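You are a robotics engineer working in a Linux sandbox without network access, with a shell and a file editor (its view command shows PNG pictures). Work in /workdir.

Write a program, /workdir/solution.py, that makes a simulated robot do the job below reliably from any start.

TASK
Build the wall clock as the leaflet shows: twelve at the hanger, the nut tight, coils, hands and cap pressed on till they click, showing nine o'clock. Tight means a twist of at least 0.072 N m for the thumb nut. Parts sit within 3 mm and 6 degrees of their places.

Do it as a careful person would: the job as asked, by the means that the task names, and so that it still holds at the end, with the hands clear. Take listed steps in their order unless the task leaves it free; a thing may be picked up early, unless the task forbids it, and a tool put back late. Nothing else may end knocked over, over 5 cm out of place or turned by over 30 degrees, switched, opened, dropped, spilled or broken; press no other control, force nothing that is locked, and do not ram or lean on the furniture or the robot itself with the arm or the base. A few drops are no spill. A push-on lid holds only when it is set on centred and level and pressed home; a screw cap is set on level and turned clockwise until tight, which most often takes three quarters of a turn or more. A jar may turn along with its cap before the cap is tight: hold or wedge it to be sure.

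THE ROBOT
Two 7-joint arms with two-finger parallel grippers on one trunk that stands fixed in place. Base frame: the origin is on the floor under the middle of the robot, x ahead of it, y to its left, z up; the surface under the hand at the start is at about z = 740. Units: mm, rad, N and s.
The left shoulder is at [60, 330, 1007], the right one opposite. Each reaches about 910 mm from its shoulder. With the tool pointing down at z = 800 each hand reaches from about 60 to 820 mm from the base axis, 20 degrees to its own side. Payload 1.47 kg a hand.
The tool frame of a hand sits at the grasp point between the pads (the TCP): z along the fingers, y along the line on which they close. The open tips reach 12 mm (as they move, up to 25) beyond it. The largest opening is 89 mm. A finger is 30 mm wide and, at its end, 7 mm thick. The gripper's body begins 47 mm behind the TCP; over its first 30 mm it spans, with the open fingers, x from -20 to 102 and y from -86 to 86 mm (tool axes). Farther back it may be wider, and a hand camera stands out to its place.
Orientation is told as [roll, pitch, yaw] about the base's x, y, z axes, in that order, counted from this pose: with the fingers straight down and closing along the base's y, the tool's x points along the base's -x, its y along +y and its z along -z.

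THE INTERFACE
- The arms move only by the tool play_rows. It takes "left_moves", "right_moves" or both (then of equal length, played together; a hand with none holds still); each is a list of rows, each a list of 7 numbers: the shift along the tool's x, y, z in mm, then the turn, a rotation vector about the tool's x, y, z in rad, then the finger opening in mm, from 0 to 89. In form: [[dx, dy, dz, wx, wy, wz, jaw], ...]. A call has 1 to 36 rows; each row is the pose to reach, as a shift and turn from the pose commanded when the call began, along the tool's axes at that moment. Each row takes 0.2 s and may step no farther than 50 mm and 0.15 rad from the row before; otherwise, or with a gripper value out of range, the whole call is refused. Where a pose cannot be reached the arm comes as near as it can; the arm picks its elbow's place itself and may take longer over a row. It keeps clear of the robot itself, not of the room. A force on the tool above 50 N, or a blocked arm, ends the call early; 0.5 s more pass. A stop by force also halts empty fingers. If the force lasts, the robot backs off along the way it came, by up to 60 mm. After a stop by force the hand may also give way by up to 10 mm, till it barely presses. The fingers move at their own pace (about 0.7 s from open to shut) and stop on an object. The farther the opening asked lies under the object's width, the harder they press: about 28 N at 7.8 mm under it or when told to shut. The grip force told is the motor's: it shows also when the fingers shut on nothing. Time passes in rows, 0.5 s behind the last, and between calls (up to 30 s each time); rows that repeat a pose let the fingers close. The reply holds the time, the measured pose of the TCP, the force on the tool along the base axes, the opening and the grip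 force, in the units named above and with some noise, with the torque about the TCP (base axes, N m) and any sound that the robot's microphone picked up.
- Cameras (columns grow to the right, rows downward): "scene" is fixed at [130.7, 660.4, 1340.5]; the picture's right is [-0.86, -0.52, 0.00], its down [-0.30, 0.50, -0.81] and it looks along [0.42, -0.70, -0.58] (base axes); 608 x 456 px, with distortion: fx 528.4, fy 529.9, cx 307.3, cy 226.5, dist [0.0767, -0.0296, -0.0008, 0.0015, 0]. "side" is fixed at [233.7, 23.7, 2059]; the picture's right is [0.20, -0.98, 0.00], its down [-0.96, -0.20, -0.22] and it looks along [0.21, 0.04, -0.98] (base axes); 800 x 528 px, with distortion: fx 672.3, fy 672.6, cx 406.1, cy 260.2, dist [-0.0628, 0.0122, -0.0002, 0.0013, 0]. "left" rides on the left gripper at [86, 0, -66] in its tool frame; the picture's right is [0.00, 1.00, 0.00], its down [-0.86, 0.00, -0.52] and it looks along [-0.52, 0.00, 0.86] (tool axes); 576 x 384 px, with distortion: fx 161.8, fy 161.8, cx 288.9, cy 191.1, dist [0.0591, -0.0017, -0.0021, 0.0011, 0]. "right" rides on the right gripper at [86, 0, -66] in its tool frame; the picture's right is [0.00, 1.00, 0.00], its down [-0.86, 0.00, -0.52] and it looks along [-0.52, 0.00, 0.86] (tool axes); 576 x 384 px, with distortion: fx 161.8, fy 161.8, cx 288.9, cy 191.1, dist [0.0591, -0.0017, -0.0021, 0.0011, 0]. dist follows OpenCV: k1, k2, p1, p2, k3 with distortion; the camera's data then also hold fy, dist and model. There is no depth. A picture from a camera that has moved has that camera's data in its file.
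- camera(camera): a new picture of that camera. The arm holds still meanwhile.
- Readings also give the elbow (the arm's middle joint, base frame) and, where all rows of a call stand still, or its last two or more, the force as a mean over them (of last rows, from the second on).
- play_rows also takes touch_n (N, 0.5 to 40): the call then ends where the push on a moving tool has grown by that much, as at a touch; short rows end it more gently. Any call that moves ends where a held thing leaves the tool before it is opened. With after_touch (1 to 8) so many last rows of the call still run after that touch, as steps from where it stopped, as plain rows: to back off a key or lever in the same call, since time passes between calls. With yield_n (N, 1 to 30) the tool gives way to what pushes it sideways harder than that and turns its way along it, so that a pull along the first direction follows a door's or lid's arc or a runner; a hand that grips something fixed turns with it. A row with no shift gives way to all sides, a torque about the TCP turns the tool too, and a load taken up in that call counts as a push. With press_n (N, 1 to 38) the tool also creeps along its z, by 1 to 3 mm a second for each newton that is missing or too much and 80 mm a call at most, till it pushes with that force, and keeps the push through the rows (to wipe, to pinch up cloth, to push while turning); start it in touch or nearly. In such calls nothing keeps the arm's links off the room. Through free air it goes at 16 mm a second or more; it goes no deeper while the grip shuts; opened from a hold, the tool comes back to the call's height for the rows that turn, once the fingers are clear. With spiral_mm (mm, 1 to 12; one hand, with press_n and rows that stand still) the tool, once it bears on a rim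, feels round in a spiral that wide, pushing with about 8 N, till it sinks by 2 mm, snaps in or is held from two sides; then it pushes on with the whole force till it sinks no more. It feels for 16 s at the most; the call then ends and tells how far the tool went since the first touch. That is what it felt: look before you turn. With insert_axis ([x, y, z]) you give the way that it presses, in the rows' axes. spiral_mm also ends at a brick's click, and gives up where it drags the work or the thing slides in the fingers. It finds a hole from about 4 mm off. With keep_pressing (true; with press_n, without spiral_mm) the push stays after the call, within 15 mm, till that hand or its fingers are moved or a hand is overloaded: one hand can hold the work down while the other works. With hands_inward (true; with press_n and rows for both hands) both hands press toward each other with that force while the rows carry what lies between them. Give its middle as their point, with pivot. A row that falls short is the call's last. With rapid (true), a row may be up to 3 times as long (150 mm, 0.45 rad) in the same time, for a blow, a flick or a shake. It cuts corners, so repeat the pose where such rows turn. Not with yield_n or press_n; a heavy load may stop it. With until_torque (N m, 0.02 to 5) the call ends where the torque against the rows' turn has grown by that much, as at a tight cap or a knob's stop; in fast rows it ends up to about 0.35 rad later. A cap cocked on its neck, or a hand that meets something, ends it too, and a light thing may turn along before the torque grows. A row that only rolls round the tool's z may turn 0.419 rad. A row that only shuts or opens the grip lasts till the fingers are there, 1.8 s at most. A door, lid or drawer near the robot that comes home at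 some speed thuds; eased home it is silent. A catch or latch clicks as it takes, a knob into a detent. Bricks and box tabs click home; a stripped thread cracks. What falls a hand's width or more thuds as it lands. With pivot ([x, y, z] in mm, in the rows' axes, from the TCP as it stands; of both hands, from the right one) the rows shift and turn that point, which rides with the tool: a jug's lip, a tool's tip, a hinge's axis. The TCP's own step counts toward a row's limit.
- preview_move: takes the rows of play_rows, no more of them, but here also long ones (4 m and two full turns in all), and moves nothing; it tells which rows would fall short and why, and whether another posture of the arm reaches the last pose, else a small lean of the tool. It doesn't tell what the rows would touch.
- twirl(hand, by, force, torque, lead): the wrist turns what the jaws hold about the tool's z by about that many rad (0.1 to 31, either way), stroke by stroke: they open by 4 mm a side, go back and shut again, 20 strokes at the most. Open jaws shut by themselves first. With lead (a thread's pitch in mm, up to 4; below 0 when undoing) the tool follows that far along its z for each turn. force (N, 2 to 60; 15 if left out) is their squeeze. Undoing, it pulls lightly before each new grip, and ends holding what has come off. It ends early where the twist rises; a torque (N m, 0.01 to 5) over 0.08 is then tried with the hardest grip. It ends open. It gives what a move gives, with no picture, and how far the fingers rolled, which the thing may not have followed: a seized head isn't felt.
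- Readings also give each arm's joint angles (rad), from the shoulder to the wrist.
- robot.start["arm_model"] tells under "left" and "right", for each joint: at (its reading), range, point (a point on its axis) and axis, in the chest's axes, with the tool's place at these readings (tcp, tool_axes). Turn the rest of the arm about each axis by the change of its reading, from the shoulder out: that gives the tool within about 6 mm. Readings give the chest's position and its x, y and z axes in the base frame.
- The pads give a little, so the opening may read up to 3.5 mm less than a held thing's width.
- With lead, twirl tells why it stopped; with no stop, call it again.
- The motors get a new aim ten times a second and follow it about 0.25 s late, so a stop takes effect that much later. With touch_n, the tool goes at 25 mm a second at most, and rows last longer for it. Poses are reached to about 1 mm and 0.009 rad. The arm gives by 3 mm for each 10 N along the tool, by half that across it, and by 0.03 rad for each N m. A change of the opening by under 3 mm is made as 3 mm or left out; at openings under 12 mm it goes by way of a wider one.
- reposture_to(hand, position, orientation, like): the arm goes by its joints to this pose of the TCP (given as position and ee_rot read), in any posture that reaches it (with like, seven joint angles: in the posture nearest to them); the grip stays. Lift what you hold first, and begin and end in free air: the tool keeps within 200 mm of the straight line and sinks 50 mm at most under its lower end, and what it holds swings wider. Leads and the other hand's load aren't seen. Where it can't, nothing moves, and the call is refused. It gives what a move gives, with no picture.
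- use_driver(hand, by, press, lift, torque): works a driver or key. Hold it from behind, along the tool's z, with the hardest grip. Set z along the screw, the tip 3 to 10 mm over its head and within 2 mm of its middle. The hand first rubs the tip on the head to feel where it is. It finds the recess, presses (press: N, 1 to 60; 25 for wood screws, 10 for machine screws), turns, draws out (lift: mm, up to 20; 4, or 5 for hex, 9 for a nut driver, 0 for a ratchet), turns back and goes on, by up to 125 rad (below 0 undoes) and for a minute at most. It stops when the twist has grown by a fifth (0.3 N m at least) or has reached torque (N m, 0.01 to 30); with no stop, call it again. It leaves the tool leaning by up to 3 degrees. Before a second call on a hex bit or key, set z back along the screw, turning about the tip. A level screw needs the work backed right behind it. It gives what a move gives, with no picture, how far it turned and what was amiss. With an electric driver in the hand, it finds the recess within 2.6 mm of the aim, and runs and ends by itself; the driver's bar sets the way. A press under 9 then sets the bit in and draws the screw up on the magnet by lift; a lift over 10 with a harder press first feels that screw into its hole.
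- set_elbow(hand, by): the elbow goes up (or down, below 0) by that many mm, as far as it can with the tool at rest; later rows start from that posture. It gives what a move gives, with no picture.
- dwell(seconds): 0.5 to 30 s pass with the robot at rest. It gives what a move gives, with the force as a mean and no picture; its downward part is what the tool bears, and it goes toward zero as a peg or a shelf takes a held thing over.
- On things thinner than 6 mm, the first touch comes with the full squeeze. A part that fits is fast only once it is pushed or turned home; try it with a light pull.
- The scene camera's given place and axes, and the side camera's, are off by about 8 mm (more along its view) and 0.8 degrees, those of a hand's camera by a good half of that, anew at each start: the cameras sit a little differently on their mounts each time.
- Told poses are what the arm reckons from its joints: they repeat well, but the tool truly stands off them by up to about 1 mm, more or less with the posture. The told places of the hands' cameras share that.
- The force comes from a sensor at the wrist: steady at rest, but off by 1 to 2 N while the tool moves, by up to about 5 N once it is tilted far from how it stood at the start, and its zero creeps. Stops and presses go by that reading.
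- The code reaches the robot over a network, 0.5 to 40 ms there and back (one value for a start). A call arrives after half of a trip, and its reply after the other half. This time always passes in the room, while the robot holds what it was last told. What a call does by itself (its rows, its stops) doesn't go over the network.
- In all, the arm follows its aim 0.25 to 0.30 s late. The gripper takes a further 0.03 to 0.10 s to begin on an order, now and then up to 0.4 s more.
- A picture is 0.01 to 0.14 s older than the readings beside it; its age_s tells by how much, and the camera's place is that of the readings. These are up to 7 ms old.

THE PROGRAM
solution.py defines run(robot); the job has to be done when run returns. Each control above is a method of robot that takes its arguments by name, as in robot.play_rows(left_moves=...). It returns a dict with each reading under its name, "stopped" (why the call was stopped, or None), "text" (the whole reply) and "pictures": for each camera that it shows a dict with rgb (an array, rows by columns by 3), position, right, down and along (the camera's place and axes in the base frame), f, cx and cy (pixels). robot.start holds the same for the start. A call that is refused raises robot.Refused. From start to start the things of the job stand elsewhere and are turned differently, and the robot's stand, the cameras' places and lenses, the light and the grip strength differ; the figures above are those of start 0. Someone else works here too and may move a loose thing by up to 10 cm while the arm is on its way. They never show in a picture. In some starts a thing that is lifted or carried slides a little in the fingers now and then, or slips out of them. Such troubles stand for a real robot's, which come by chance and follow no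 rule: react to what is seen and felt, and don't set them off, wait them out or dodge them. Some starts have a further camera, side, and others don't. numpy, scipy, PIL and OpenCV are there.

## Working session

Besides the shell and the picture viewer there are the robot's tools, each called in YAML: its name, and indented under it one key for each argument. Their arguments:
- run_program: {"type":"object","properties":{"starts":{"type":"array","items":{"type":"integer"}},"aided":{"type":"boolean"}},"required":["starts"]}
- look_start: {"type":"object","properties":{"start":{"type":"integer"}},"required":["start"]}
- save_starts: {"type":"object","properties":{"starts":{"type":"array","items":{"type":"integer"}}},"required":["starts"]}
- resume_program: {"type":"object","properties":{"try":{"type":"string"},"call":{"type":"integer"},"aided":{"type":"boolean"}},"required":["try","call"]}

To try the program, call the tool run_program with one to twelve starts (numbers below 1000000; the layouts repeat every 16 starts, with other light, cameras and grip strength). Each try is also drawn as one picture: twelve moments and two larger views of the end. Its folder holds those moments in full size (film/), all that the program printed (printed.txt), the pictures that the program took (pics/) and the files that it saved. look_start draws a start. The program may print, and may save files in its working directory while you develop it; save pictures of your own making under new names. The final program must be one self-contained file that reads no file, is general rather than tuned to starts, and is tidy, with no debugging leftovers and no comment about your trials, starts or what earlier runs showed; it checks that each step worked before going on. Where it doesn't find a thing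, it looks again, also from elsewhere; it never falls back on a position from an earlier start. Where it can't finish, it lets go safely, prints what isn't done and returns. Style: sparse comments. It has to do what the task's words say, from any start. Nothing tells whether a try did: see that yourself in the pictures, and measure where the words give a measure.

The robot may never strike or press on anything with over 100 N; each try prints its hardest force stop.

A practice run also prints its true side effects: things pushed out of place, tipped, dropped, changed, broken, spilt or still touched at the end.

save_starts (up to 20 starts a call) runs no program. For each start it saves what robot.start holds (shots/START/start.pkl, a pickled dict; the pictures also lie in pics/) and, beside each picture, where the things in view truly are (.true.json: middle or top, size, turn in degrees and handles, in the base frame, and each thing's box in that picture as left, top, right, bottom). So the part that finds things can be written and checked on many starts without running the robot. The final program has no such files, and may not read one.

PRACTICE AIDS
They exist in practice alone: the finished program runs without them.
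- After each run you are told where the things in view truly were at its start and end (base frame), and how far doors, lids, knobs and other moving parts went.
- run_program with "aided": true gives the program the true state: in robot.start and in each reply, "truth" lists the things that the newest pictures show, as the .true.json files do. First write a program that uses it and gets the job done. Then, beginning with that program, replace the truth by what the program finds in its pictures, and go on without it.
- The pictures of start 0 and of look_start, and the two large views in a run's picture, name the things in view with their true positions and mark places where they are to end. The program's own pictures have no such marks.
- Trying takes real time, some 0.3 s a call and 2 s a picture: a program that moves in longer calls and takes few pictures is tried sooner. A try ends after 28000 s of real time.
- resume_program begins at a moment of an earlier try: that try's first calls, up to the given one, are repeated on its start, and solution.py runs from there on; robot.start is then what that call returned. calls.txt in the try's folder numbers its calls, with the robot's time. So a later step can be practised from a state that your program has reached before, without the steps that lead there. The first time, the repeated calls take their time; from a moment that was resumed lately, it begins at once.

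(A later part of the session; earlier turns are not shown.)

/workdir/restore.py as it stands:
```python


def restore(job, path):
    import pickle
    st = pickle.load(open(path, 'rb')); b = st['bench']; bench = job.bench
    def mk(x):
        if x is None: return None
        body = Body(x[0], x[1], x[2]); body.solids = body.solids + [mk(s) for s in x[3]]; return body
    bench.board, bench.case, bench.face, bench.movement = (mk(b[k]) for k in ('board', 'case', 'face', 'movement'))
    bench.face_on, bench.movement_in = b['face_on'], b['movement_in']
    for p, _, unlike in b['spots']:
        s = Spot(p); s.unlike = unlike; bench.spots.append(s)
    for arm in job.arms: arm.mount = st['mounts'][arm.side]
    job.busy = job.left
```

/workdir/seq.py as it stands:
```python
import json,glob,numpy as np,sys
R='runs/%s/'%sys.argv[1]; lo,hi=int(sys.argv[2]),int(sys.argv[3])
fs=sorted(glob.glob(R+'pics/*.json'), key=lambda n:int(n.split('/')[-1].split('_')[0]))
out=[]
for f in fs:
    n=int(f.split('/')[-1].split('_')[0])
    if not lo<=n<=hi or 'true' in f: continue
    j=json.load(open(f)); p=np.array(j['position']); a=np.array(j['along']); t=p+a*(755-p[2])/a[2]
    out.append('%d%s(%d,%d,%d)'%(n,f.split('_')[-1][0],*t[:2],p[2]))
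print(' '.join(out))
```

run_program:
  starts: [7008,7009,7010,7011,7012,7013,7014,7015,7016,7017,7018,7019]

```text
start 7008: the program ran to its end; ended at 1514 s after 575 calls; force stops 0; side effects: none; picture: runs/053_start7008/film.png
truly, at the start (base frame, mm): clock movement middle [706.0, -112.0, 776.0], turned 91.0 degrees; pink clock face middle [593.0, 285.0, 768.0], turned -140.0 degrees; hour coil middle [438.0, 20.0, 748.0], turned -64.0 degrees; hour coil middle [426.0, -100.0, 747.0], turned -155.0 degrees; hour coil middle [543.0, -35.0, 760.0], turned -90.0 degrees; hour coil middle [543.0, -95.0, 760.0], turned -90.0 degrees; thumb nut middle [519.0, -138.0, 756.0], turned 101.0 degrees; hour hand middle [610.0, -72.0, 755.0], turned -98.0 degrees; minute hand middle [638.0, -193.0, 755.0], turned -141.0 degrees; pearl cap middle [361.0, -47.0, 746.0], turned -148.0 degrees; clock case middle [571.0, 90.0, 769.0], turned -90.0 degrees; green work board middle [593.0, 90.0, 757.0], turned -90.0 degrees
truly, at the end (base frame, mm): clock movement middle [549.0, 91.0, 785.0], turned -92.0 degrees; pink clock face middle [557.0, 92.0, 782.0], turned -91.0 degrees; hour coil middle [497.0, 92.0, 788.0], turned 110.0 degrees; hour coil middle [556.0, 31.0, 788.0], turned 53.0 degrees; hour coil middle [617.0, 90.0, 788.0], turned -68.0 degrees; hour coil middle [558.0, 151.0, 788.0], turned 45.0 degrees; thumb nut middle [557.0, 91.0, 784.0], turned 103.0 degrees; hour hand middle [557.0, 103.0, 793.0], turned -92.0 degrees; minute hand middle [577.0, 91.0, 801.0], turned -89.0 degrees; pearl cap middle [557.0, 91.0, 810.0], turned -141.0 degrees
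The clock is built.

start 7009: the program ran to its end; ended at 1697 s after 659 calls; force stops 0; side effects: none; picture: runs/053_start7009/film.png
truly, at the start (base frame, mm): clock movement middle [664.0, -41.0, 776.0], turned -80.0 degrees; pink clock face middle [593.0, 335.0, 768.0], turned -140.0 degrees; hour coil middle [431.0, 25.0, 748.0], turned 21.0 degrees; hour coil middle [407.0, -21.0, 748.0], turned -117.0 degrees; hour coil middle [535.0, 25.0, 760.0], turned -141.0 degrees; hour coil middle [543.0, -45.0, 760.0], turned -90.0 degrees; thumb nut middle [504.0, -164.0, 744.0], turned -23.0 degrees; hour hand middle [587.0, -19.0, 755.0], turned 127.0 degrees; minute hand middle [674.0, -149.0, 751.0], turned -51.0 degrees; pearl cap middle [455.0, -81.0, 758.0], turned 63.0 degrees; clock case middle [571.0, 140.0, 769.0], turned -90.0 degrees; green work board middle [593.0, 140.0, 757.0], turned -90.0 degrees
truly, at the end (base frame, mm): clock movement middle [548.0, 140.0, 785.0], turned -91.0 degrees; pink clock face middle [556.0, 140.0, 782.0], turned -90.0 degrees; hour coil middle [616.0, 140.0, 788.0], turned 78.0 degrees; hour coil middle [556.0, 80.0, 788.0], turned -159.0 degrees; hour coil middle [557.0, 200.0, 788.0], turned -21.0 degrees; hour coil middle [496.0, 141.0, 788.0], turned 134.0 degrees; thumb nut middle [556.0, 140.0, 784.0], turned 87.0 degrees; hour hand middle [555.0, 153.0, 793.0], turned -88.0 degrees; minute hand middle [576.0, 140.0, 801.0], turned -91.0 degrees; pearl cap middle [556.0, 140.0, 810.0], turned 96.0 degrees; clock case middle [569.0, 140.0, 769.0], turned -90.0 degrees
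Once more, as the nut slides over the thread, so it is upside down
The clock is built.

start 7010: the program ran to its end; ended at 1581 s after 616 calls; force stops 0; side effects: none; picture: runs/053_start7010/film.png
truly, at the start (base frame, mm): clock movement middle [707.0, -38.0, 776.0], turned 69.0 degrees; pink clock face middle [593.0, 285.0, 768.0], turned -140.0 degrees; hour coil middle [488.0, -35.0, 760.0], turned -90.0 degrees; hour coil middle [458.0, -90.0, 760.0], turned 149.0 degrees; hour coil middle [543.0, -35.0, 760.0], turned -90.0 degrees; hour coil middle [543.0, -95.0, 760.0], turned -90.0 degrees; thumb nut middle [543.0, -155.0, 756.0], turned -90.0 degrees; hour hand middle [669.0, -134.0, 755.0], turned 19.0 degrees; minute hand middle [587.0, -193.0, 754.0], turned -15.0 degrees; pearl cap middle [441.0, -169.0, 746.0], turned 109.0 degrees; clock case middle [571.0, 90.0, 769.0], turned -90.0 degrees; green work board middle [593.0, 90.0, 757.0], turned -90.0 degrees
truly, at the end (base frame, mm): clock movement middle [548.0, 91.0, 785.0], turned -91.0 degrees; pink clock face middle [556.0, 91.0, 782.0], turned -90.0 degrees; hour coil middle [617.0, 91.0, 788.0], turned -47.0 degrees; hour coil middle [497.0, 91.0, 788.0], turned 22.0 degrees; hour coil middle [557.0, 151.0, 788.0], turned 22.0 degrees; hour coil middle [557.0, 31.0, 788.0], turned -133.0 degrees; thumb nut middle [556.0, 91.0, 784.0], turned -88.0 degrees; hour hand middle [556.0, 104.0, 793.0], turned -88.0 degrees; minute hand middle [576.0, 91.0, 801.0], turned -90.0 degrees; pearl cap middle [556.0, 91.0, 810.0], turned 7.0 degrees
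The clock is built.

start 7011: the program ran to its end; ended at 2127 s after 824 calls; force stops 0; side effects: ck cap on the floor; picture: runs/053_start7011/film.png
truly, at the start (base frame, mm): clock movement middle [817.0, 176.0, 776.0], turned -86.0 degrees; pink clock face middle [693.0, 335.0, 768.0], turned -140.0 degrees; hour coil middle [525.0, 58.0, 748.0], turned 79.0 degrees; hour coil middle [532.0, -9.0, 747.0], turned -73.0 degrees; hour coil middle [632.0, 11.0, 760.0], turned -135.0 degrees; hour coil middle [643.0, -45.0, 760.0], turned -90.0 degrees; thumb nut middle [643.0, -105.0, 756.0], turned -90.0 degrees; hour hand middle [697.0, -7.0, 755.0], turned -92.0 degrees; minute hand middle [741.0, -123.0, 755.0], turned -68.0 degrees; pearl cap middle [427.0, -25.0, 746.0], turned 21.0 degrees; clock case middle [671.0, 140.0, 769.0], turned -90.0 degrees; green work board middle [693.0, 140.0, 757.0], turned -90.0 degrees
truly, at the end (base frame, mm): clock movement middle [648.0, 140.0, 785.0], turned -91.0 degrees; pink clock face middle [656.0, 141.0, 782.0], turned -90.0 degrees; hour coil middle [597.0, 141.0, 788.0], turned -69.0 degrees; hour coil middle [656.0, 81.0, 788.0], turned 22.0 degrees; hour coil middle [657.0, 201.0, 788.0], turned -23.0 degrees; hour coil middle [717.0, 140.0, 788.0], turned -67.0 degrees; thumb nut middle [656.0, 140.0, 784.0], turned -170.0 degrees; hour hand middle [657.0, 153.0, 793.0], turned -91.0 degrees; minute hand middle [676.0, 140.0, 801.0], turned -90.0 degrees; pearl cap middle [-424.0, 380.0, 6.0], turned 106.0 degrees
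Once more, as the minute hand slipped in the fingers
Once more, as the minute hand has slid in the fingers
Once more, as the minute hand has slid in the fingers
Once more, as the cap slipped in the fingers
Stopped, as no cap was found. Not done: cap

start 7012: the program ran to its end; ended at 1840 s after 704 calls; force stops 0; side effects: none; picture: runs/053_start7012/film.png
truly, at the start (base frame, mm): clock movement middle [714.0, -14.0, 776.0], turned -5.0 degrees; pink clock face middle [593.0, 335.0, 768.0], turned -140.0 degrees; hour coil middle [420.0, -5.0, 748.0], turned -25.0 degrees; hour coil middle [409.0, -71.0, 748.0], turned -153.0 degrees; hour coil middle [543.0, 15.0, 760.0], turned -90.0 degrees; hour coil middle [543.0, -45.0, 760.0], turned -90.0 degrees; thumb nut middle [543.0, -105.0, 756.0], turned -90.0 degrees; hour hand middle [610.0, -22.0, 755.0], turned -98.0 degrees; minute hand middle [665.0, -101.0, 755.0], turned -43.0 degrees; pearl cap middle [523.0, -155.0, 746.0], turned 96.0 degrees; clock case middle [571.0, 140.0, 769.0], turned -90.0 degrees; green work board middle [593.0, 140.0, 757.0], turned -90.0 degrees
truly, at the end (base frame, mm): clock movement middle [549.0, 143.0, 785.0], turned -92.0 degrees; pink clock face middle [557.0, 142.0, 782.0], turned -91.0 degrees; hour coil middle [557.0, 82.0, 788.0], turned -68.0 degrees; hour coil middle [498.0, 143.0, 788.0], turned 66.0 degrees; hour coil middle [618.0, 141.0, 788.0], turned -70.0 degrees; hour coil middle [559.0, 202.0, 788.0], turned 22.0 degrees; thumb nut middle [557.0, 142.0, 784.0], turned -67.0 degrees; hour hand middle [558.0, 155.0, 793.0], turned -92.0 degrees; minute hand middle [577.0, 142.0, 801.0], turned -92.0 degrees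; pearl cap middle [557.0, 142.0, 810.0], turned 53.0 degrees; clock case middle [571.0, 142.0, 769.0], turned -91.0 degrees
The clock is built.

start 7013: the program ran to its end; ended at 1434 s after 548 calls; force stops 0; side effects: none; picture: runs/053_start7013/film.png
truly, at the start (base frame, mm): clock movement middle [760.0, -33.0, 776.0], turned 41.0 degrees; pink clock face middle [643.0, 335.0, 768.0], turned -140.0 degrees; hour coil middle [470.0, 106.0, 748.0], turned 8.0 degrees; hour coil middle [473.0, -34.0, 748.0], turned 92.0 degrees; hour coil middle [593.0, 15.0, 760.0], turned -90.0 degrees; hour coil middle [561.0, -37.0, 760.0], turned -33.0 degrees; thumb nut middle [593.0, -105.0, 756.0], turned -90.0 degrees; hour hand middle [660.0, -22.0, 755.0], turned -98.0 degrees; minute hand middle [660.0, -93.0, 755.0], turned 50.0 degrees; pearl cap middle [507.0, -99.0, 758.0], turned 28.0 degrees; clock case middle [621.0, 140.0, 769.0], turned -90.0 degrees; green work board middle [643.0, 140.0, 757.0], turned -90.0 degrees
truly, at the end (base frame, mm): clock movement middle [598.0, 141.0, 785.0], turned -90.0 degrees; pink clock face middle [606.0, 140.0, 782.0], turned -89.0 degrees; hour coil middle [606.0, 200.0, 788.0], turned 122.0 degrees; hour coil middle [607.0, 80.0, 788.0], turned 47.0 degrees; hour coil middle [666.0, 141.0, 788.0], turned -66.0 degrees; hour coil middle [546.0, 140.0, 788.0], turned 173.0 degrees; thumb nut middle [606.0, 141.0, 784.0], turned -74.0 degrees; hour hand middle [606.0, 153.0, 793.0], turned -89.0 degrees; minute hand middle [626.0, 140.0, 800.0], turned -91.0 degrees; pearl cap middle [606.0, 141.0, 810.0], turned 55.0 degrees
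The clock is built.

start 7014: the program ran to its end; ended at 1382 s after 526 calls; force stops 0; side effects: none; picture: runs/053_start7014/film.png
truly, at the start (base frame, mm): clock movement middle [717.0, -24.0, 776.0], turned 175.0 degrees; pink clock face middle [643.0, 335.0, 768.0], turned -140.0 degrees; hour coil middle [478.0, 85.0, 748.0], turned 75.0 degrees; hour coil middle [517.0, -16.0, 760.0], turned 160.0 degrees; hour coil middle [563.0, 20.0, 760.0], turned -180.0 degrees; hour coil middle [593.0, -45.0, 760.0], turned -90.0 degrees; thumb nut middle [593.0, -105.0, 756.0], turned -90.0 degrees; hour hand middle [660.0, -22.0, 755.0], turned -98.0 degrees; minute hand middle [636.0, -101.0, 755.0], turned -149.0 degrees; pearl cap middle [552.0, -164.0, 746.0], turned -73.0 degrees; clock case middle [621.0, 140.0, 769.0], turned -90.0 degrees; green work board middle [643.0, 140.0, 757.0], turned -90.0 degrees
truly, at the end (base frame, mm): clock movement middle [599.0, 142.0, 785.0], turned -91.0 degrees; pink clock face middle [606.0, 141.0, 782.0], turned -90.0 degrees; hour coil middle [607.0, 201.0, 788.0], turned -151.0 degrees; hour coil middle [667.0, 141.0, 788.0], turned -160.0 degrees; hour coil middle [607.0, 81.0, 788.0], turned 112.0 degrees; hour coil middle [547.0, 141.0, 788.0], turned 113.0 degrees; thumb nut middle [607.0, 141.0, 784.0], turned -118.0 degrees; hour hand middle [607.0, 154.0, 793.0], turned -92.0 degrees; minute hand middle [627.0, 141.0, 801.0], turned -90.0 degrees; pearl cap middle [607.0, 141.0, 810.0], turned 173.0 degrees
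The clock is built.

start 7015: the program ran to its end; ended at 1334 s after 516 calls; force stops 0; side effects: none; picture: runs/053_start7015/film.png
truly, at the start (base frame, mm): clock movement middle [765.0, 51.0, 776.0], turned 176.0 degrees; pink clock face middle [643.0, 335.0, 768.0], turned -140.0 degrees; hour coil middle [490.0, 94.0, 752.0], turned 118.0 degrees; hour coil middle [476.0, -33.0, 748.0], turned -98.0 degrees; hour coil middle [574.0, 31.0, 760.0], turned 173.0 degrees; hour coil middle [584.0, -11.0, 760.0], turned -67.0 degrees; thumb nut middle [584.0, -130.0, 756.0], turned 29.0 degrees; hour hand middle [632.0, -32.0, 755.0], turned -172.0 degrees; minute hand middle [642.0, -106.0, 755.0], turned -41.0 degrees; pearl cap middle [380.0, -70.0, 746.0], turned 10.0 degrees; clock case middle [621.0, 140.0, 769.0], turned -90.0 degrees; green work board middle [643.0, 140.0, 757.0], turned -90.0 degrees
truly, at the end (base frame, mm): clock movement middle [598.0, 142.0, 785.0], turned -90.0 degrees; pink clock face middle [606.0, 142.0, 782.0], turned -90.0 degrees; hour coil middle [667.0, 141.0, 788.0], turned -67.0 degrees; hour coil middle [607.0, 201.0, 788.0], turned -23.0 degrees; hour coil middle [607.0, 81.0, 788.0], turned 113.0 degrees; hour coil middle [547.0, 142.0, 788.0], turned 140.0 degrees; thumb nut middle [606.0, 142.0, 784.0], turned 29.0 degrees; hour hand middle [606.0, 154.0, 793.0], turned -90.0 degrees; minute hand middle [626.0, 142.0, 801.0], turned -90.0 degrees; pearl cap middle [606.0, 142.0, 810.0], turned 51.0 degrees
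The clock is built.

start 7016: the program ran to its end; ended at 1387 s after 527 calls; force stops 0; side effects: none; picture: runs/053_start7016/film.png
truly, at the start (base frame, mm): clock movement middle [733.0, 7.0, 776.0], turned 12.0 degrees; pink clock face middle [643.0, 335.0, 768.0], turned -140.0 degrees; hour coil middle [514.0, 9.0, 760.0], turned -94.0 degrees; hour coil middle [548.0, -71.0, 760.0], turned 31.0 degrees; hour coil middle [593.0, 15.0, 760.0], turned -90.0 degrees; hour coil middle [593.0, -45.0, 760.0], turned -90.0 degrees; thumb nut middle [593.0, -105.0, 756.0], turned -90.0 degrees; hour hand middle [631.0, -29.0, 755.0], turned 94.0 degrees; minute hand middle [738.0, -104.0, 755.0], turned -60.0 degrees; pearl cap middle [599.0, -179.0, 746.0], turned -72.0 degrees; clock case middle [621.0, 140.0, 769.0], turned -90.0 degrees; green work board middle [643.0, 140.0, 757.0], turned -90.0 degrees
truly, at the end (base frame, mm): clock movement middle [599.0, 142.0, 785.0], turned -91.0 degrees; pink clock face middle [607.0, 142.0, 782.0], turned -90.0 degrees; hour coil middle [667.0, 140.0, 788.0], turned -68.0 degrees; hour coil middle [547.0, 142.0, 788.0], turned -114.0 degrees; hour coil middle [608.0, 201.0, 788.0], turned 22.0 degrees; hour coil middle [606.0, 81.0, 788.0], turned -159.0 degrees; thumb nut middle [607.0, 142.0, 784.0], turned -74.0 degrees; hour hand middle [607.0, 154.0, 793.0], turned -92.0 degrees; minute hand middle [627.0, 142.0, 801.0], turned -89.0 degrees; pearl cap middle [607.0, 142.0, 810.0], turned -129.0 degrees
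The clock is built.

start 7017: the program ran to its end; ended at 1386 s after 537 calls; force stops 0; side effects: none; picture: runs/053_start7017/film.png
truly, at the start (base frame, mm): clock movement middle [680.0, -79.0, 776.0], turned 113.0 degrees; pink clock face middle [593.0, 285.0, 768.0], turned -140.0 degrees; hour coil middle [436.0, -15.0, 748.0], turned -81.0 degrees; hour coil middle [390.0, -83.0, 748.0], turned -65.0 degrees; hour coil middle [506.0, -17.0, 760.0], turned -4.0 degrees; hour coil middle [543.0, -95.0, 760.0], turned -90.0 degrees; thumb nut middle [523.0, -160.0, 756.0], turned 123.0 degrees; hour hand middle [610.0, -72.0, 755.0], turned -98.0 degrees; minute hand middle [633.0, -153.0, 755.0], turned -84.0 degrees; pearl cap middle [331.0, -87.0, 746.0], turned -83.0 degrees; clock case middle [571.0, 90.0, 769.0], turned -90.0 degrees; green work board middle [593.0, 90.0, 757.0], turned -90.0 degrees; clock leaflet middle [861.0, 25.0, 873.0], turned -92.0 degrees
truly, at the end (base frame, mm): clock movement middle [548.0, 91.0, 785.0], turned -91.0 degrees; pink clock face middle [557.0, 92.0, 782.0], turned -91.0 degrees; hour coil middle [558.0, 151.0, 788.0], turned 22.0 degrees; hour coil middle [556.0, 31.0, 788.0], turned -113.0 degrees; hour coil middle [497.0, 92.0, 788.0], turned -151.0 degrees; hour coil middle [617.0, 90.0, 788.0], turned -46.0 degrees; thumb nut middle [556.0, 91.0, 784.0], turned 125.0 degrees; hour hand middle [556.0, 104.0, 793.0], turned -90.0 degrees; minute hand middle [576.0, 91.0, 801.0], turned -90.0 degrees; pearl cap middle [556.0, 91.0, 810.0], turned -55.0 degrees
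The clock is built.

start 7018: the program ran to its end; ended at 1416 s after 534 calls; force stops 0; side effects: none; picture: runs/053_start7018/film.png
truly, at the start (base frame, mm): clock movement middle [763.0, 160.0, 776.0], turned 24.0 degrees; pink clock face middle [643.0, 335.0, 768.0], turned -140.0 degrees; hour coil middle [483.0, -9.0, 748.0], turned 17.0 degrees; hour coil middle [520.0, -52.0, 760.0], turned 154.0 degrees; hour coil middle [593.0, 15.0, 760.0], turned -90.0 degrees; hour coil middle [564.0, -40.0, 760.0], turned 110.0 degrees; thumb nut middle [548.0, -137.0, 756.0], turned -118.0 degrees; hour hand middle [656.0, -41.0, 755.0], turned -41.0 degrees; minute hand middle [686.0, -126.0, 755.0], turned -96.0 degrees; pearl cap middle [356.0, -45.0, 746.0], turned -52.0 degrees; clock case middle [621.0, 140.0, 769.0], turned -90.0 degrees; green work board middle [643.0, 140.0, 757.0], turned -90.0 degrees
truly, at the end (base frame, mm): clock movement middle [599.0, 142.0, 785.0], turned -91.0 degrees; pink clock face middle [607.0, 141.0, 782.0], turned -90.0 degrees; hour coil middle [548.0, 142.0, 788.0], turned -157.0 degrees; hour coil middle [668.0, 141.0, 788.0], turned -159.0 degrees; hour coil middle [608.0, 202.0, 788.0], turned 22.0 degrees; hour coil middle [607.0, 82.0, 788.0], turned 51.0 degrees; thumb nut middle [607.0, 142.0, 784.0], turned -100.0 degrees; hour hand middle [607.0, 154.0, 793.0], turned -91.0 degrees; minute hand middle [627.0, 142.0, 801.0], turned -91.0 degrees; pearl cap middle [607.0, 142.0, 810.0], turned -23.0 degrees
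The clock is built.

start 7019: the program ran to its end; ended at 1642 s after 638 calls; force stops 0; side effects: none; picture: runs/053_start7019/film.png
truly, at the start (base frame, mm): clock movement middle [754.0, -119.0, 776.0], turned 29.0 degrees; pink clock face middle [643.0, 235.0, 768.0], turned -140.0 degrees; hour coil middle [473.0, -2.0, 748.0], turned -100.0 degrees; hour coil middle [541.0, -106.0, 760.0], turned -50.0 degrees; hour coil middle [593.0, -85.0, 760.0], turned -90.0 degrees; hour coil middle [593.0, -145.0, 760.0], turned -90.0 degrees; thumb nut middle [561.0, -216.0, 756.0], turned 151.0 degrees; hour hand middle [655.0, -127.0, 755.0], turned 68.0 degrees; minute hand middle [617.0, -190.0, 755.0], turned 110.0 degrees; pearl cap middle [470.0, -195.0, 746.0], turned 88.0 degrees; clock case middle [621.0, 40.0, 769.0], turned -90.0 degrees; green work board middle [643.0, 40.0, 757.0], turned -90.0 degrees
truly, at the end (base frame, mm): clock movement middle [598.0, 41.0, 785.0], turned -91.0 degrees; pink clock face middle [606.0, 41.0, 782.0], turned -90.0 degrees; hour coil middle [606.0, -19.0, 788.0], turned -155.0 degrees; hour coil middle [546.0, 40.0, 788.0], turned 146.0 degrees; hour coil middle [666.0, 41.0, 788.0], turned -45.0 degrees; hour coil middle [606.0, 101.0, 788.0], turned 47.0 degrees; thumb nut middle [606.0, 41.0, 784.0], turned 64.0 degrees; hour hand middle [606.0, 53.0, 793.0], turned -90.0 degrees; minute hand middle [626.0, 41.0, 801.0], turned -88.0 degrees; pearl cap middle [606.0, 41.0, 810.0], turned -107.0 degrees
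The clock is built.
```

```bash
cd /workdir && python3 seq.py 053_start7011 640 760; sed -n '690,760p' runs/053_start7011/calls.txt | awk '{printf "%s:%s:%s ", $1,$2,substr($4,1,4)}'; echo; cat p4_arm.py
```

```text
643l(650,141,910) 653l(725,202,868) 655l(603,158,896) 657l(677,52,868) 659l(638,18,854) 661l(644,0,855) 663l(648,-18,855) 665l(660,-23,827) 667l(631,-6,869) 672l(649,141,910) 682l(676,53,868) 684l(603,158,895) 686l(723,201,868) 688l(723,201,868) 690l(649,143,896) 692l(677,52,868) 694l(430,-37,815) 696l(418,-25,815) 698l(430,-13,815) 700l(442,-25,815) 702l(436,-16,815) 704l(417,-19,815) 706l(429,-35,815) 716l(445,-41,857) 725l(723,201,868) 727l(604,158,896) 729l(718,68,867) 731l(671,38,855) 733l(545,61,854) 735l(552,134,855) 737l(679,111,854) 740l(657,120,952) 742l(448,10,951) 744l(447,-189,952) 746l(675,60,951) 751r(527,-71,952) 753r(610,32,952) 755r(706,-70,952) 759l(629,440,827)
690:1803.3:play 691:1803.3:came 692:1805.7:play 693:1805.7:came 694:1816.2:play 695:1818.3:repo 696:1824.2:play 697:1824.3:came 698:1829.0:play 699:1829.1:came 700:1833.8:play 701:1833.9:came 702:1838.7:play 703:1838.7:came 704:1844.1:play 705:1844.1:came 706:1848.1:play 707:1848.1:came 708:1853.9:play 709:1853.9:came 710:1858.5:play 711:1858.5:came 712:1864.2:play 713:1867.0:play 714:1867.0:came 715:1870.0:play 716:1870.0:came 717:1872.8:play 718:1872.8:came 719:1876.2:play 720:1876.2:came 721:1880.2:play 722:1880.2:came 723:1883.8:play 724:1883.8:came 725:1886.8:play 726:1886.8:came 727:1887.6:play 728:1889.0:repo 729:1891.9:play 730:1891.9:came 731:1896.7:play 732:1898.3:repo 733:1903.3:play 734:1903.3:came 735:1906.7:play 736:1906.7:came 737:1909.1:play 738:1909.1:came 739:1913.1:play 740:1913.1:came 741:1917.5:play 742:1917.5:came 743:1933.0:play 744:1935.2:repo 745:1942.5:play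 746:1942.5:came 747:1946.9:play 748:1946.9:came 749:1952.3:play 750:1952.3:came 751:1953.1:play 752:1954.7:repo 753:1958.8:play 754:1958.9:came 755:1963.8:play 756:1963.9:came 757:1969.8:play 758:1969.9:came 759:1975.2:play 760:1975.2:came 


TABLE, BOARD_TOP, LOOSE_TOP, SHAFT_TOP = 740.0, 752.0, 770.0, 809.0
PARKED = {"left": vec(300, 380, 1000), "right": vec(270, -330, 1220)}
# How far the tool may lean, in degrees; the right arm has a wall beside it.
STEEPEST = {"left": 90, "right": 37}
NAMES = {"movement": "movement", "case": "case", "face": "face", "dial": "face", "coil": "coil", "nut": "nut",
         "hour": "hour hand", "minute": "minute hand", "cap": "cap"}


class Trouble(Exception):
    """A step went wrong in a way that another attempt may mend."""


class Unfinished(Exception):
    """The job can't go on."""


class Arm:
    def __init__(self, robot, side):
        self.robot, self.side = robot, side
        self.chain = Chain(robot.start, side)
        self.shoulder = self.chain.points[0]
        self.mount, self.finger_views, self.balked = np.zeros(6), [], []
        self.jaw, self.held, self.held_width, self.fastened = 89.0, None, 0.0, False
        self.read(robot.start)

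    def listen(self, text):
        """A part snaps as it goes home and pops as it comes off again."""
        home, off = max(text.rfind("snap"), text.rfind("rose to the torque")), text.rfind("pop")
        if home != off:
            self.fastened = home > off

    def read(self, reply, path=None):
        """Takes in a reply. Rows count from the commanded pose, so that is tracked beside the reached one."""
        self.stopped, text = reply.get("stopped"), reply.get("text", "")
        self.listen(text)
        self.p = np.array(reply[self.side + "_position"], float)
        self.axes = Rotation.from_euler("xyz", reply[self.side + "_ee_rot"]).as_matrix() @ DOWN
        self.width = reply[self.side + "_gripper_width"]
        self.q = np.array(reply[self.side + "_joint angles"], float)
        aim = None
        if path and "out of reach" not in text and "now the measured" not in text:
            aim = path[-1]
            if self.stopped:
                fine = [pose for a, b in zip(path, path[1:]) for pose in straight(a, b, 0.25)]
                aim = min(fine, key=lambda pose: np.linalg.norm(pose[0] - self.p))
        if aim is None or np.linalg.norm(aim[0] - self.p) > 2.5:
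            self.aim, self.aim_axes, self.doubt = self.p, self.axes, 1.0
        elif np.linalg.norm(aim[0] - path[0][0]) > 0.3 or len(path) == 1:
            share = self.doubt / (self.doubt + 1)
            self.aim = aim[0] + share * (self.p - aim[0])
            self.aim_axes = spin(share * spin_of(self.axes @ aim[1].T)) @ aim[1]
            self.doubt = share + 0.03
        else:
            self.aim, self.aim_axes = aim
        if self.held and (self.width < self.held_width - 2.5 or "left the tool" in text):
            raise Trouble(f"the {NAMES[self.held.kind]} slipped in the fingers")
        return text

    def play(self, poses, jaw=None, **options):
        self.jaw = self.jaw if jaw is None else float(np.clip(jaw, 0, 89))
        rows = [[*map(float, self.aim_axes.T @ (p - self.aim)), *map(float, spin_of(self.aim_axes.T @ axes)), self.jaw]
                for p, axes in poses]
        path = None if "press_n" in options else [(self.aim, self.aim_axes)] + poses
        self.read(self.robot.play_rows(**{self.side + "_moves": rows}, **options), path)

    def follow(self, poses, jaw=None, **options):
        while poses:
            turns = [np.linalg.norm(spin_of(self.aim_axes.T @ axes)) for _, axes in poses[:36]]
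            count = next((k for k, turn in enumerate(turns) if turn > 2.8), len(turns))
            self.play(poses[:count], jaw, **options)
            if self.stopped or count == len(poses):
                return
            poses = straight((self.aim, self.aim_axes), poses[count]) + poses[count + 1:]

    def move(self, p=None, axes=None, jaw=None, step=40.0, hold=0, **options):
        goal = (self.aim if p is None else p, self.aim_axes if axes is None else axes)
        self.follow(straight((self.aim, self.aim_axes), goal, step) + [goal] * hold, jaw, **options)

    def lower(self, p, slow=8.0, touch=4.0, step=1.2):
        """Goes straight to p, the last stretch slowly, unless something is touched; tells how far short it ended."""
        start, way = (self.aim, self.aim_axes), p - self.aim
        near = (p - way * min(1, slow / (np.linalg.norm(way) + 1e-9)), self.aim_axes)
        self.follow(straight(start, near, 4.5) + straight(near, (p, self.aim_axes), step), touch_n=touch)
        return self.p[2] - p[2]

    def press(self, force):
        """Pushes down and eases off in steps, aiming a little toward the shoulder as the loaded arm stretches out."""
        way = self.aim_axes.T @ unit(0.36 * unit((self.shoulder - self.p) * vec(1, 1, 0)) - UP)
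        for push in (force, 9.0, 2.0):
            self.move(hold=5, press_n=push, insert_axis=way.tolist())

    def grip(self, jaw):
        self.move(jaw=jaw, hold=2)

    @property
    def carried(self):
        return self.held.riding(self.p, self.axes)

    def perch(self, p, axes, height):
        """A reachable pose above the given one, drawn toward the shoulder where need be."""
        inward = unit((self.shoulder - p) * vec(1, 1, 0))
        for back in (0, 10, 20, 40, 70, 110, -30, -60):
            high = vec(p[0], p[1], max(p[2], height)) + back * inward
            q = self.chain.posture(high, axes)
            if q is not None:
                return high, q
        return vec(p[0], p[1], max(p[2], height)), self.q

    def travel(self, p, axes, peaks, jaw=None):
        """Up, over by the joints so that the wrist never turns through its stop, and down; a load is kept low."""
        slant = math.acos(np.clip(-max(axes[2, 2], self.axes[2, 2]), -1, 1))
        spread, floor, hang, step = math.inf, SHAFT_TOP, 36.0, 40.0
        if self.held:
            skin = self.held.skin()
            extent = np.linalg.norm(skin[:, :2], axis=1).max()
            floor, step = LOOSE_TOP, 20.0
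            hang = max(25, skin[:, 2].max()) + 8 + extent * (0.15 + math.sin(slant))
            spread = 55 + extent if slant < rad(20) else spread

        def level(place):
            return peaks[apart(peaks, place) < spread, 2].max(initial=floor) + hang + 25 * (slant > rad(36))

        first, q0 = self.perch(self.aim, self.aim_axes, level(self.aim))
        last, q1 = self.perch(p, axes, level(p))
        if abs(self.q[2]) > 0.45 or np.abs(self.q - q0)[[0, 4, 6]].max() > 0.9:
            self.move(first, step=20)
            with contextlib.suppress(self.robot.Refused):
                self.reposture(first + 50 * UP, self.aim_axes, q0)
            first = self.aim
        poses = straight((self.aim, self.aim_axes), (first, self.aim_axes), 20)
        count = max(np.abs(q1 - q0).max() / 0.4, np.linalg.norm(last - first) / (step - 2))
        for share in np.linspace(0, 1, 2 + int(count))[1:-1]:
            points, _, tool = self.chain.forward(q0 + share * (q1 - q0))
            poses += straight(poses[-1], (vec(*points[7, :2], max(points[7, 2], level(points[7]))), tool), step)
        poses += straight(poses[-1], (last, axes), step) + [(last, axes)]
        self.follow(poses + straight(poses[-1], (p, axes), 20) + [(p, axes)] * 2, jaw)
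        if not self.stopped and 2.5 < np.linalg.norm(self.p - p) < 25:
            self.move(p, axes, step=10, touch_n=6.0)
        if np.linalg.norm(self.p - p) > 25:
            self.balked.append(q1)
        if np.linalg.norm(self.p - p) > 4:
            raise Trouble(f"the {self.side} arm stopped short")

    def reposture(self, p, axes, q):
        angles = Rotation.from_matrix(axes @ DOWN).as_euler("xyz")
        reply = self.robot.reposture_to(hand=self.side, position=p.tolist(), orientation=angles.tolist(),
                                        like=q.tolist())
        self.doubt = 0.2
        self.read(reply, [(p, axes)])

    def fold(self):
        pose = PARKED[self.side], tool_axes(0)
        self.reposture(*pose, self.chain.posture(*pose))

    def look(self):
        reply = self.robot.camera(camera=self.side)
        self.listen(reply.get("text", ""))
        return View(reply["pictures"][self.side], self.p, self.axes, self.width, self.mount)
```

View /workdir/runs/053_start7011/film.png

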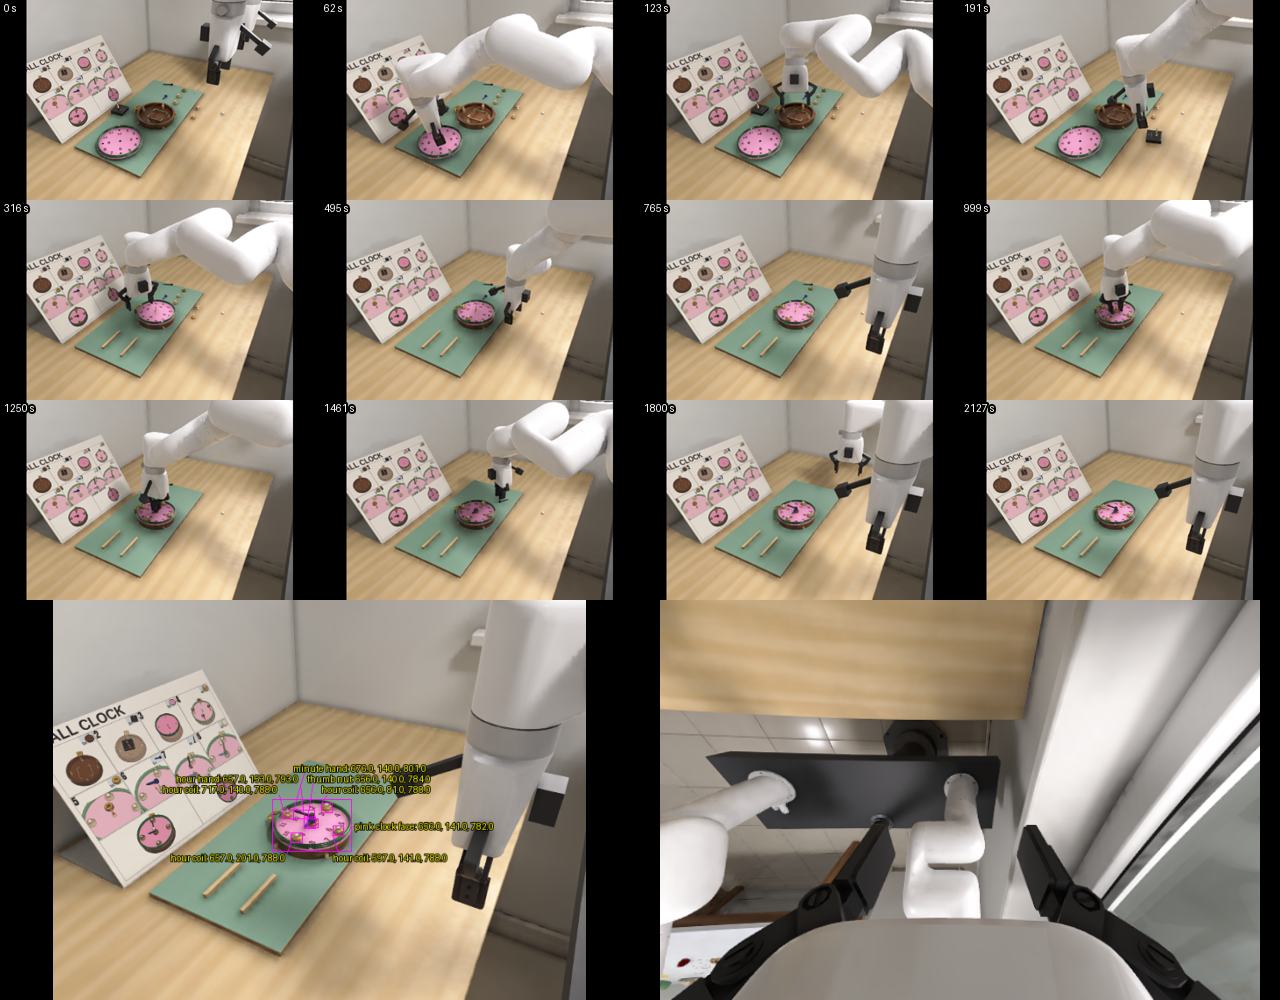

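```bash
cd /workdir && sed -n '618,692p' runs/053_start7011/calls.txt | awk '{printf "%s:%s:%s ", $1,$2,substr($4,1,4)}'; echo; cat mkres.py | head -30; ls runs/053_start7011/pics | sed -n '1,6p'
```

```text
618:1630.3:play 619:1631.7:play 620:1633.0:play 621:1638.5:play 622:1638.5:came 623:1643.6:play 624:1643.7:came 625:1648.8:play 626:1648.9:came 627:1651.6:play 628:1651.6:came 629:1657.0:play 630:1657.0:came 631:1662.4:play 632:1662.4:came 633:1666.5:play 634:1666.5:came 635:1671.3:play 636:1671.3:came 637:1676.1:play 638:1676.1:came 639:1680.9:play 640:1680.9:came 641:1686.1:play 642:1686.1:came 643:1691.7:play 644:1691.7:came 645:1697.2:play 646:1697.3:came 647:1706.2:play 648:1706.9:play 649:1712.0:play 650:1712.9:play 651:1714.1:play 652:1719.9:play 653:1721.2:play 654:1724.0:play 655:1724.1:came 656:1726.9:play 657:1728.3:play 658:1729.4:play 659:1732.5:play 660:1733.7:play 661:1735.1:play 662:1736.4:play 663:1741.8:play 664:1741.8:came 665:1747.0:play 666:1747.0:came 667:1752.6:play 668:1752.7:came 669:1755.1:play 670:1755.2:came 671:1760.0:play 672:1760.0:came 673:1763.9:play 674:1764.0:came 675:1768.7:play 676:1768.8:came 677:1774.9:play 678:1778.7:play 679:1778.7:came 680:1781.6:play 681:1781.7:came 682:1784.4:play 683:1784.5:came 684:1787.9:play 685:1787.9:came 686:1792.9:play 687:1794.3:repo 688:1799.9:play 689:1799.9:came 690:1803.3:play 691:1803.3:came 692:1805.7:play 
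import sys,base64
d=base64.b64encode(open(sys.argv[1],'rb').read()).decode()
s=open('/workdir/restore.py').read().replace("pickle.load(open(path, 'rb'))","pickle.loads(__import__('base64').b64decode(path))")
open('/workdir/x5.py','w').write(s+'''

def run(robot):
    job = Job(robot); restore(job, %r)
    for kind in %r: job.attempt(job.fit_small, kind)
    job.finish()
'''%(d,sys.argv[2].split(',')))
000_left.json
000_left.png
000_right.json
000_right.png
000_scene.json
000_scene.png
```

```bash
cd /workdir && cat > solution.py <<'E'
def run(robot):
    s = robot.start
    print(s['text'][:700])
    for k in range(8):
        r = robot.camera(camera='scene')
        print(r['t'], [(t['name'], t.get('middle') or t.get('centre'), t.get('turn')) for t in r.get('truth', []) if 'cap' in t['name']], r['text'][-160:] if 'sound' in r['text'] or 'heard' in r['text'] else '')
        robot.dwell(seconds=0.5)
E
```

```text
(no output)
```

resume_program:
  try: "053_start7011"
  call: 659
  aided: true

```text
start 7011: the program crashed; ended at 1733 s after 1 calls; force stops 0; side effects: ck cap on the floor; picture: runs/054_start7011/film.png
truly, at the start (base frame, mm): clock movement middle [817.0, 176.0, 776.0], turned -86.0 degrees; pink clock face middle [693.0, 335.0, 768.0], turned -140.0 degrees; hour coil middle [525.0, 58.0, 748.0], turned 79.0 degrees; hour coil middle [532.0, -9.0, 747.0], turned -73.0 degrees; hour coil middle [632.0, 11.0, 760.0], turned -135.0 degrees; hour coil middle [643.0, -45.0, 760.0], turned -90.0 degrees; thumb nut middle [643.0, -105.0, 756.0], turned -90.0 degrees; hour hand middle [697.0, -7.0, 755.0], turned -92.0 degrees; minute hand middle [741.0, -123.0, 755.0], turned -68.0 degrees; pearl cap middle [427.0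, -25.0, 746.0], turned 21.0 degrees; clock case middle [671.0, 140.0, 769.0], turned -90.0 degrees; green work board middle [693.0, 140.0, 757.0], turned -90.0 degrees
truly, at the end (base frame, mm): clock movement middle [648.0, 140.0, 785.0], turned -91.0 degrees; pink clock face middle [656.0, 141.0, 782.0], turned -90.0 degrees; hour coil middle [597.0, 141.0, 788.0], turned -69.0 degrees; hour coil middle [656.0, 81.0, 788.0], turned 22.0 degrees; hour coil middle [657.0, 201.0, 788.0], turned -23.0 degrees; hour coil middle [717.0, 140.0, 788.0], turned -67.0 degrees; thumb nut middle [656.0, 140.0, 784.0], turned -170.0 degrees; hour hand middle [657.0, 153.0, 793.0], turned -91.0 degrees; minute hand middle [676.0, 140.0, 801.0], turned -90.0 degrees; pearl cap middle [105.0, 280.0, 273.0], turned 120.0 degrees; clock case middle [670.0, 140.0, 769.0], turned -90.0 degrees; green work board middle [693.0, 140.0, 757.0], turned -90.0 degrees; clock leaflet middle [976.0, 214.0, 873.0], turned -92.0 degrees
t: 1732.5
left_position: [611.0, 85.2, 837.2]
left_ee_rot: [-0.003, 0.002, 2.747]
left_force: [0.7, -0.5, -0.2]
left_ft_torque: [0.06, 0.11, -0.02]
left_gripper_width: 0.0
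left_gripper_force: 23.3
left_joint angles: [0.323, 0.583, 0.117, 1.621, -0.084, 0.941, 0.077]
left_elbow: [252.1, 258.9, 1223.0]
right_position: [270.7, -330.2, 1220.2]
right_ee_rot: [0.001, 0.002, -3.138]
right_force: [-0.3, 1.0, -1.0]
right_ft_torque: [-0.14, -0.06, 0.0]
right_gripper_width: 22.4
right_gripper_force: 0.0
right_joint angles: [0.003, -0.712, -0.002, 1.885, -0.002, 1.967, -0.002]
right_elbow: [-92.0, -331.0, 1263.2]
left joints allow a turn about the tool's z of: [3.491, -3.491]
chest position: [-0.1, -0.0
Traceback (most recent call last):
  File "solution.py", line 6, in run
    print(r['t'], [(t['name'], t.get('middle') or t.get('centre'), t.get('turn')) for t in r.get('truth', []) if 'cap' in t['name']], r['text'][-160:] if 'sound' in r['text'] or 'heard' in r['text'] else '')
          ~^^^^^
KeyError: 't'
```

```bash
cd /workdir && cp bak_final/solution_053.py solution.py; grep -lE 'cap (slipped|has slid)' runs/*/printed.txt runs/*/out.txt 2>/dev/null | cut -d/ -f2 | sort -u | tr '\n' ' '; echo; ls runs | wc -l; grep -n '"cap"' p2_shapes.py p5_find.py p6_bench.py | cut -c1-220; grep -n 'def tip_depth' -A4 p*.py
```

```text
020_start4 020_start7 024_start15 025_start18 044_start17 044_start50 048_start3012 049_start110 053_start7011 
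208
p2_shapes.py:159:    "cap": [Ball(6.5, 5.0, 0)],
p2_shapes.py:165:           "minute": vec(14, 0, 3), "cap": vec(0, 0, 5)}
p2_shapes.py:167:ROUND = ("coil", "nut", "cap")
p5_find.py:60:LOOKS = {"coil": (-0.22, 0.3, 0.45, -0.05), "nut": (-0.48, 0.62, 0.56, -0.8), "cap": (-0.13, 0.17, 0.17, 0.05),
p5_find.py:148:        if body.kind in ("coil", "cap") and facing > 0.2 and view.sees(body.p):
p5_find.py:262:        tilts = {"coil": (0, 20, 40, 90, 120, 140, 160), "nut": (0, 20, 40, 65, 90), "cap": (0, 180)}[kind]
p5_find.py:273:    fitted = [settle(body.copy(), views, SHIFTS if kind == "cap" else FREE, others) for body in likely[:6]]
p5_find.py:274:    if kind == "cap":
p6_bench.py:132:         "hour": (13.8, vec(0, 0, 3.4), 1.4), "minute": (11.8, vec(0, 0, 3.4), 1.0), "cap": (12.8, vec(0, 0, 5), 3.4)}
p6_bench.py:184:        lines += flat[::2] if body.kind == "cap" else []
p6_bench.py:199:    too_far = np.maximum(fall - (4 if held.kind == "cap" else 8), 0)
p6_bench.py:299:    if not on_edge(body) and (body.kind != "cap" or body.tilt < LEVEL):
p6_bench.py:302:    centre = body.middle if body.kind == "cap" else body.world(3.2 * UP)
p6_bench.py:307:    if body.kind == "cap":
p1_base.py:66:def tip_depth(jaw):
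p1_base.py-67-    return math.sqrt(55.0 ** 2 - (jaw / 2 - 9) ** 2) - 30.04
p1_base.py-68-
p1_base.py-69-
p1_base.py-70-def straight(start, goal, step=40.0):
```

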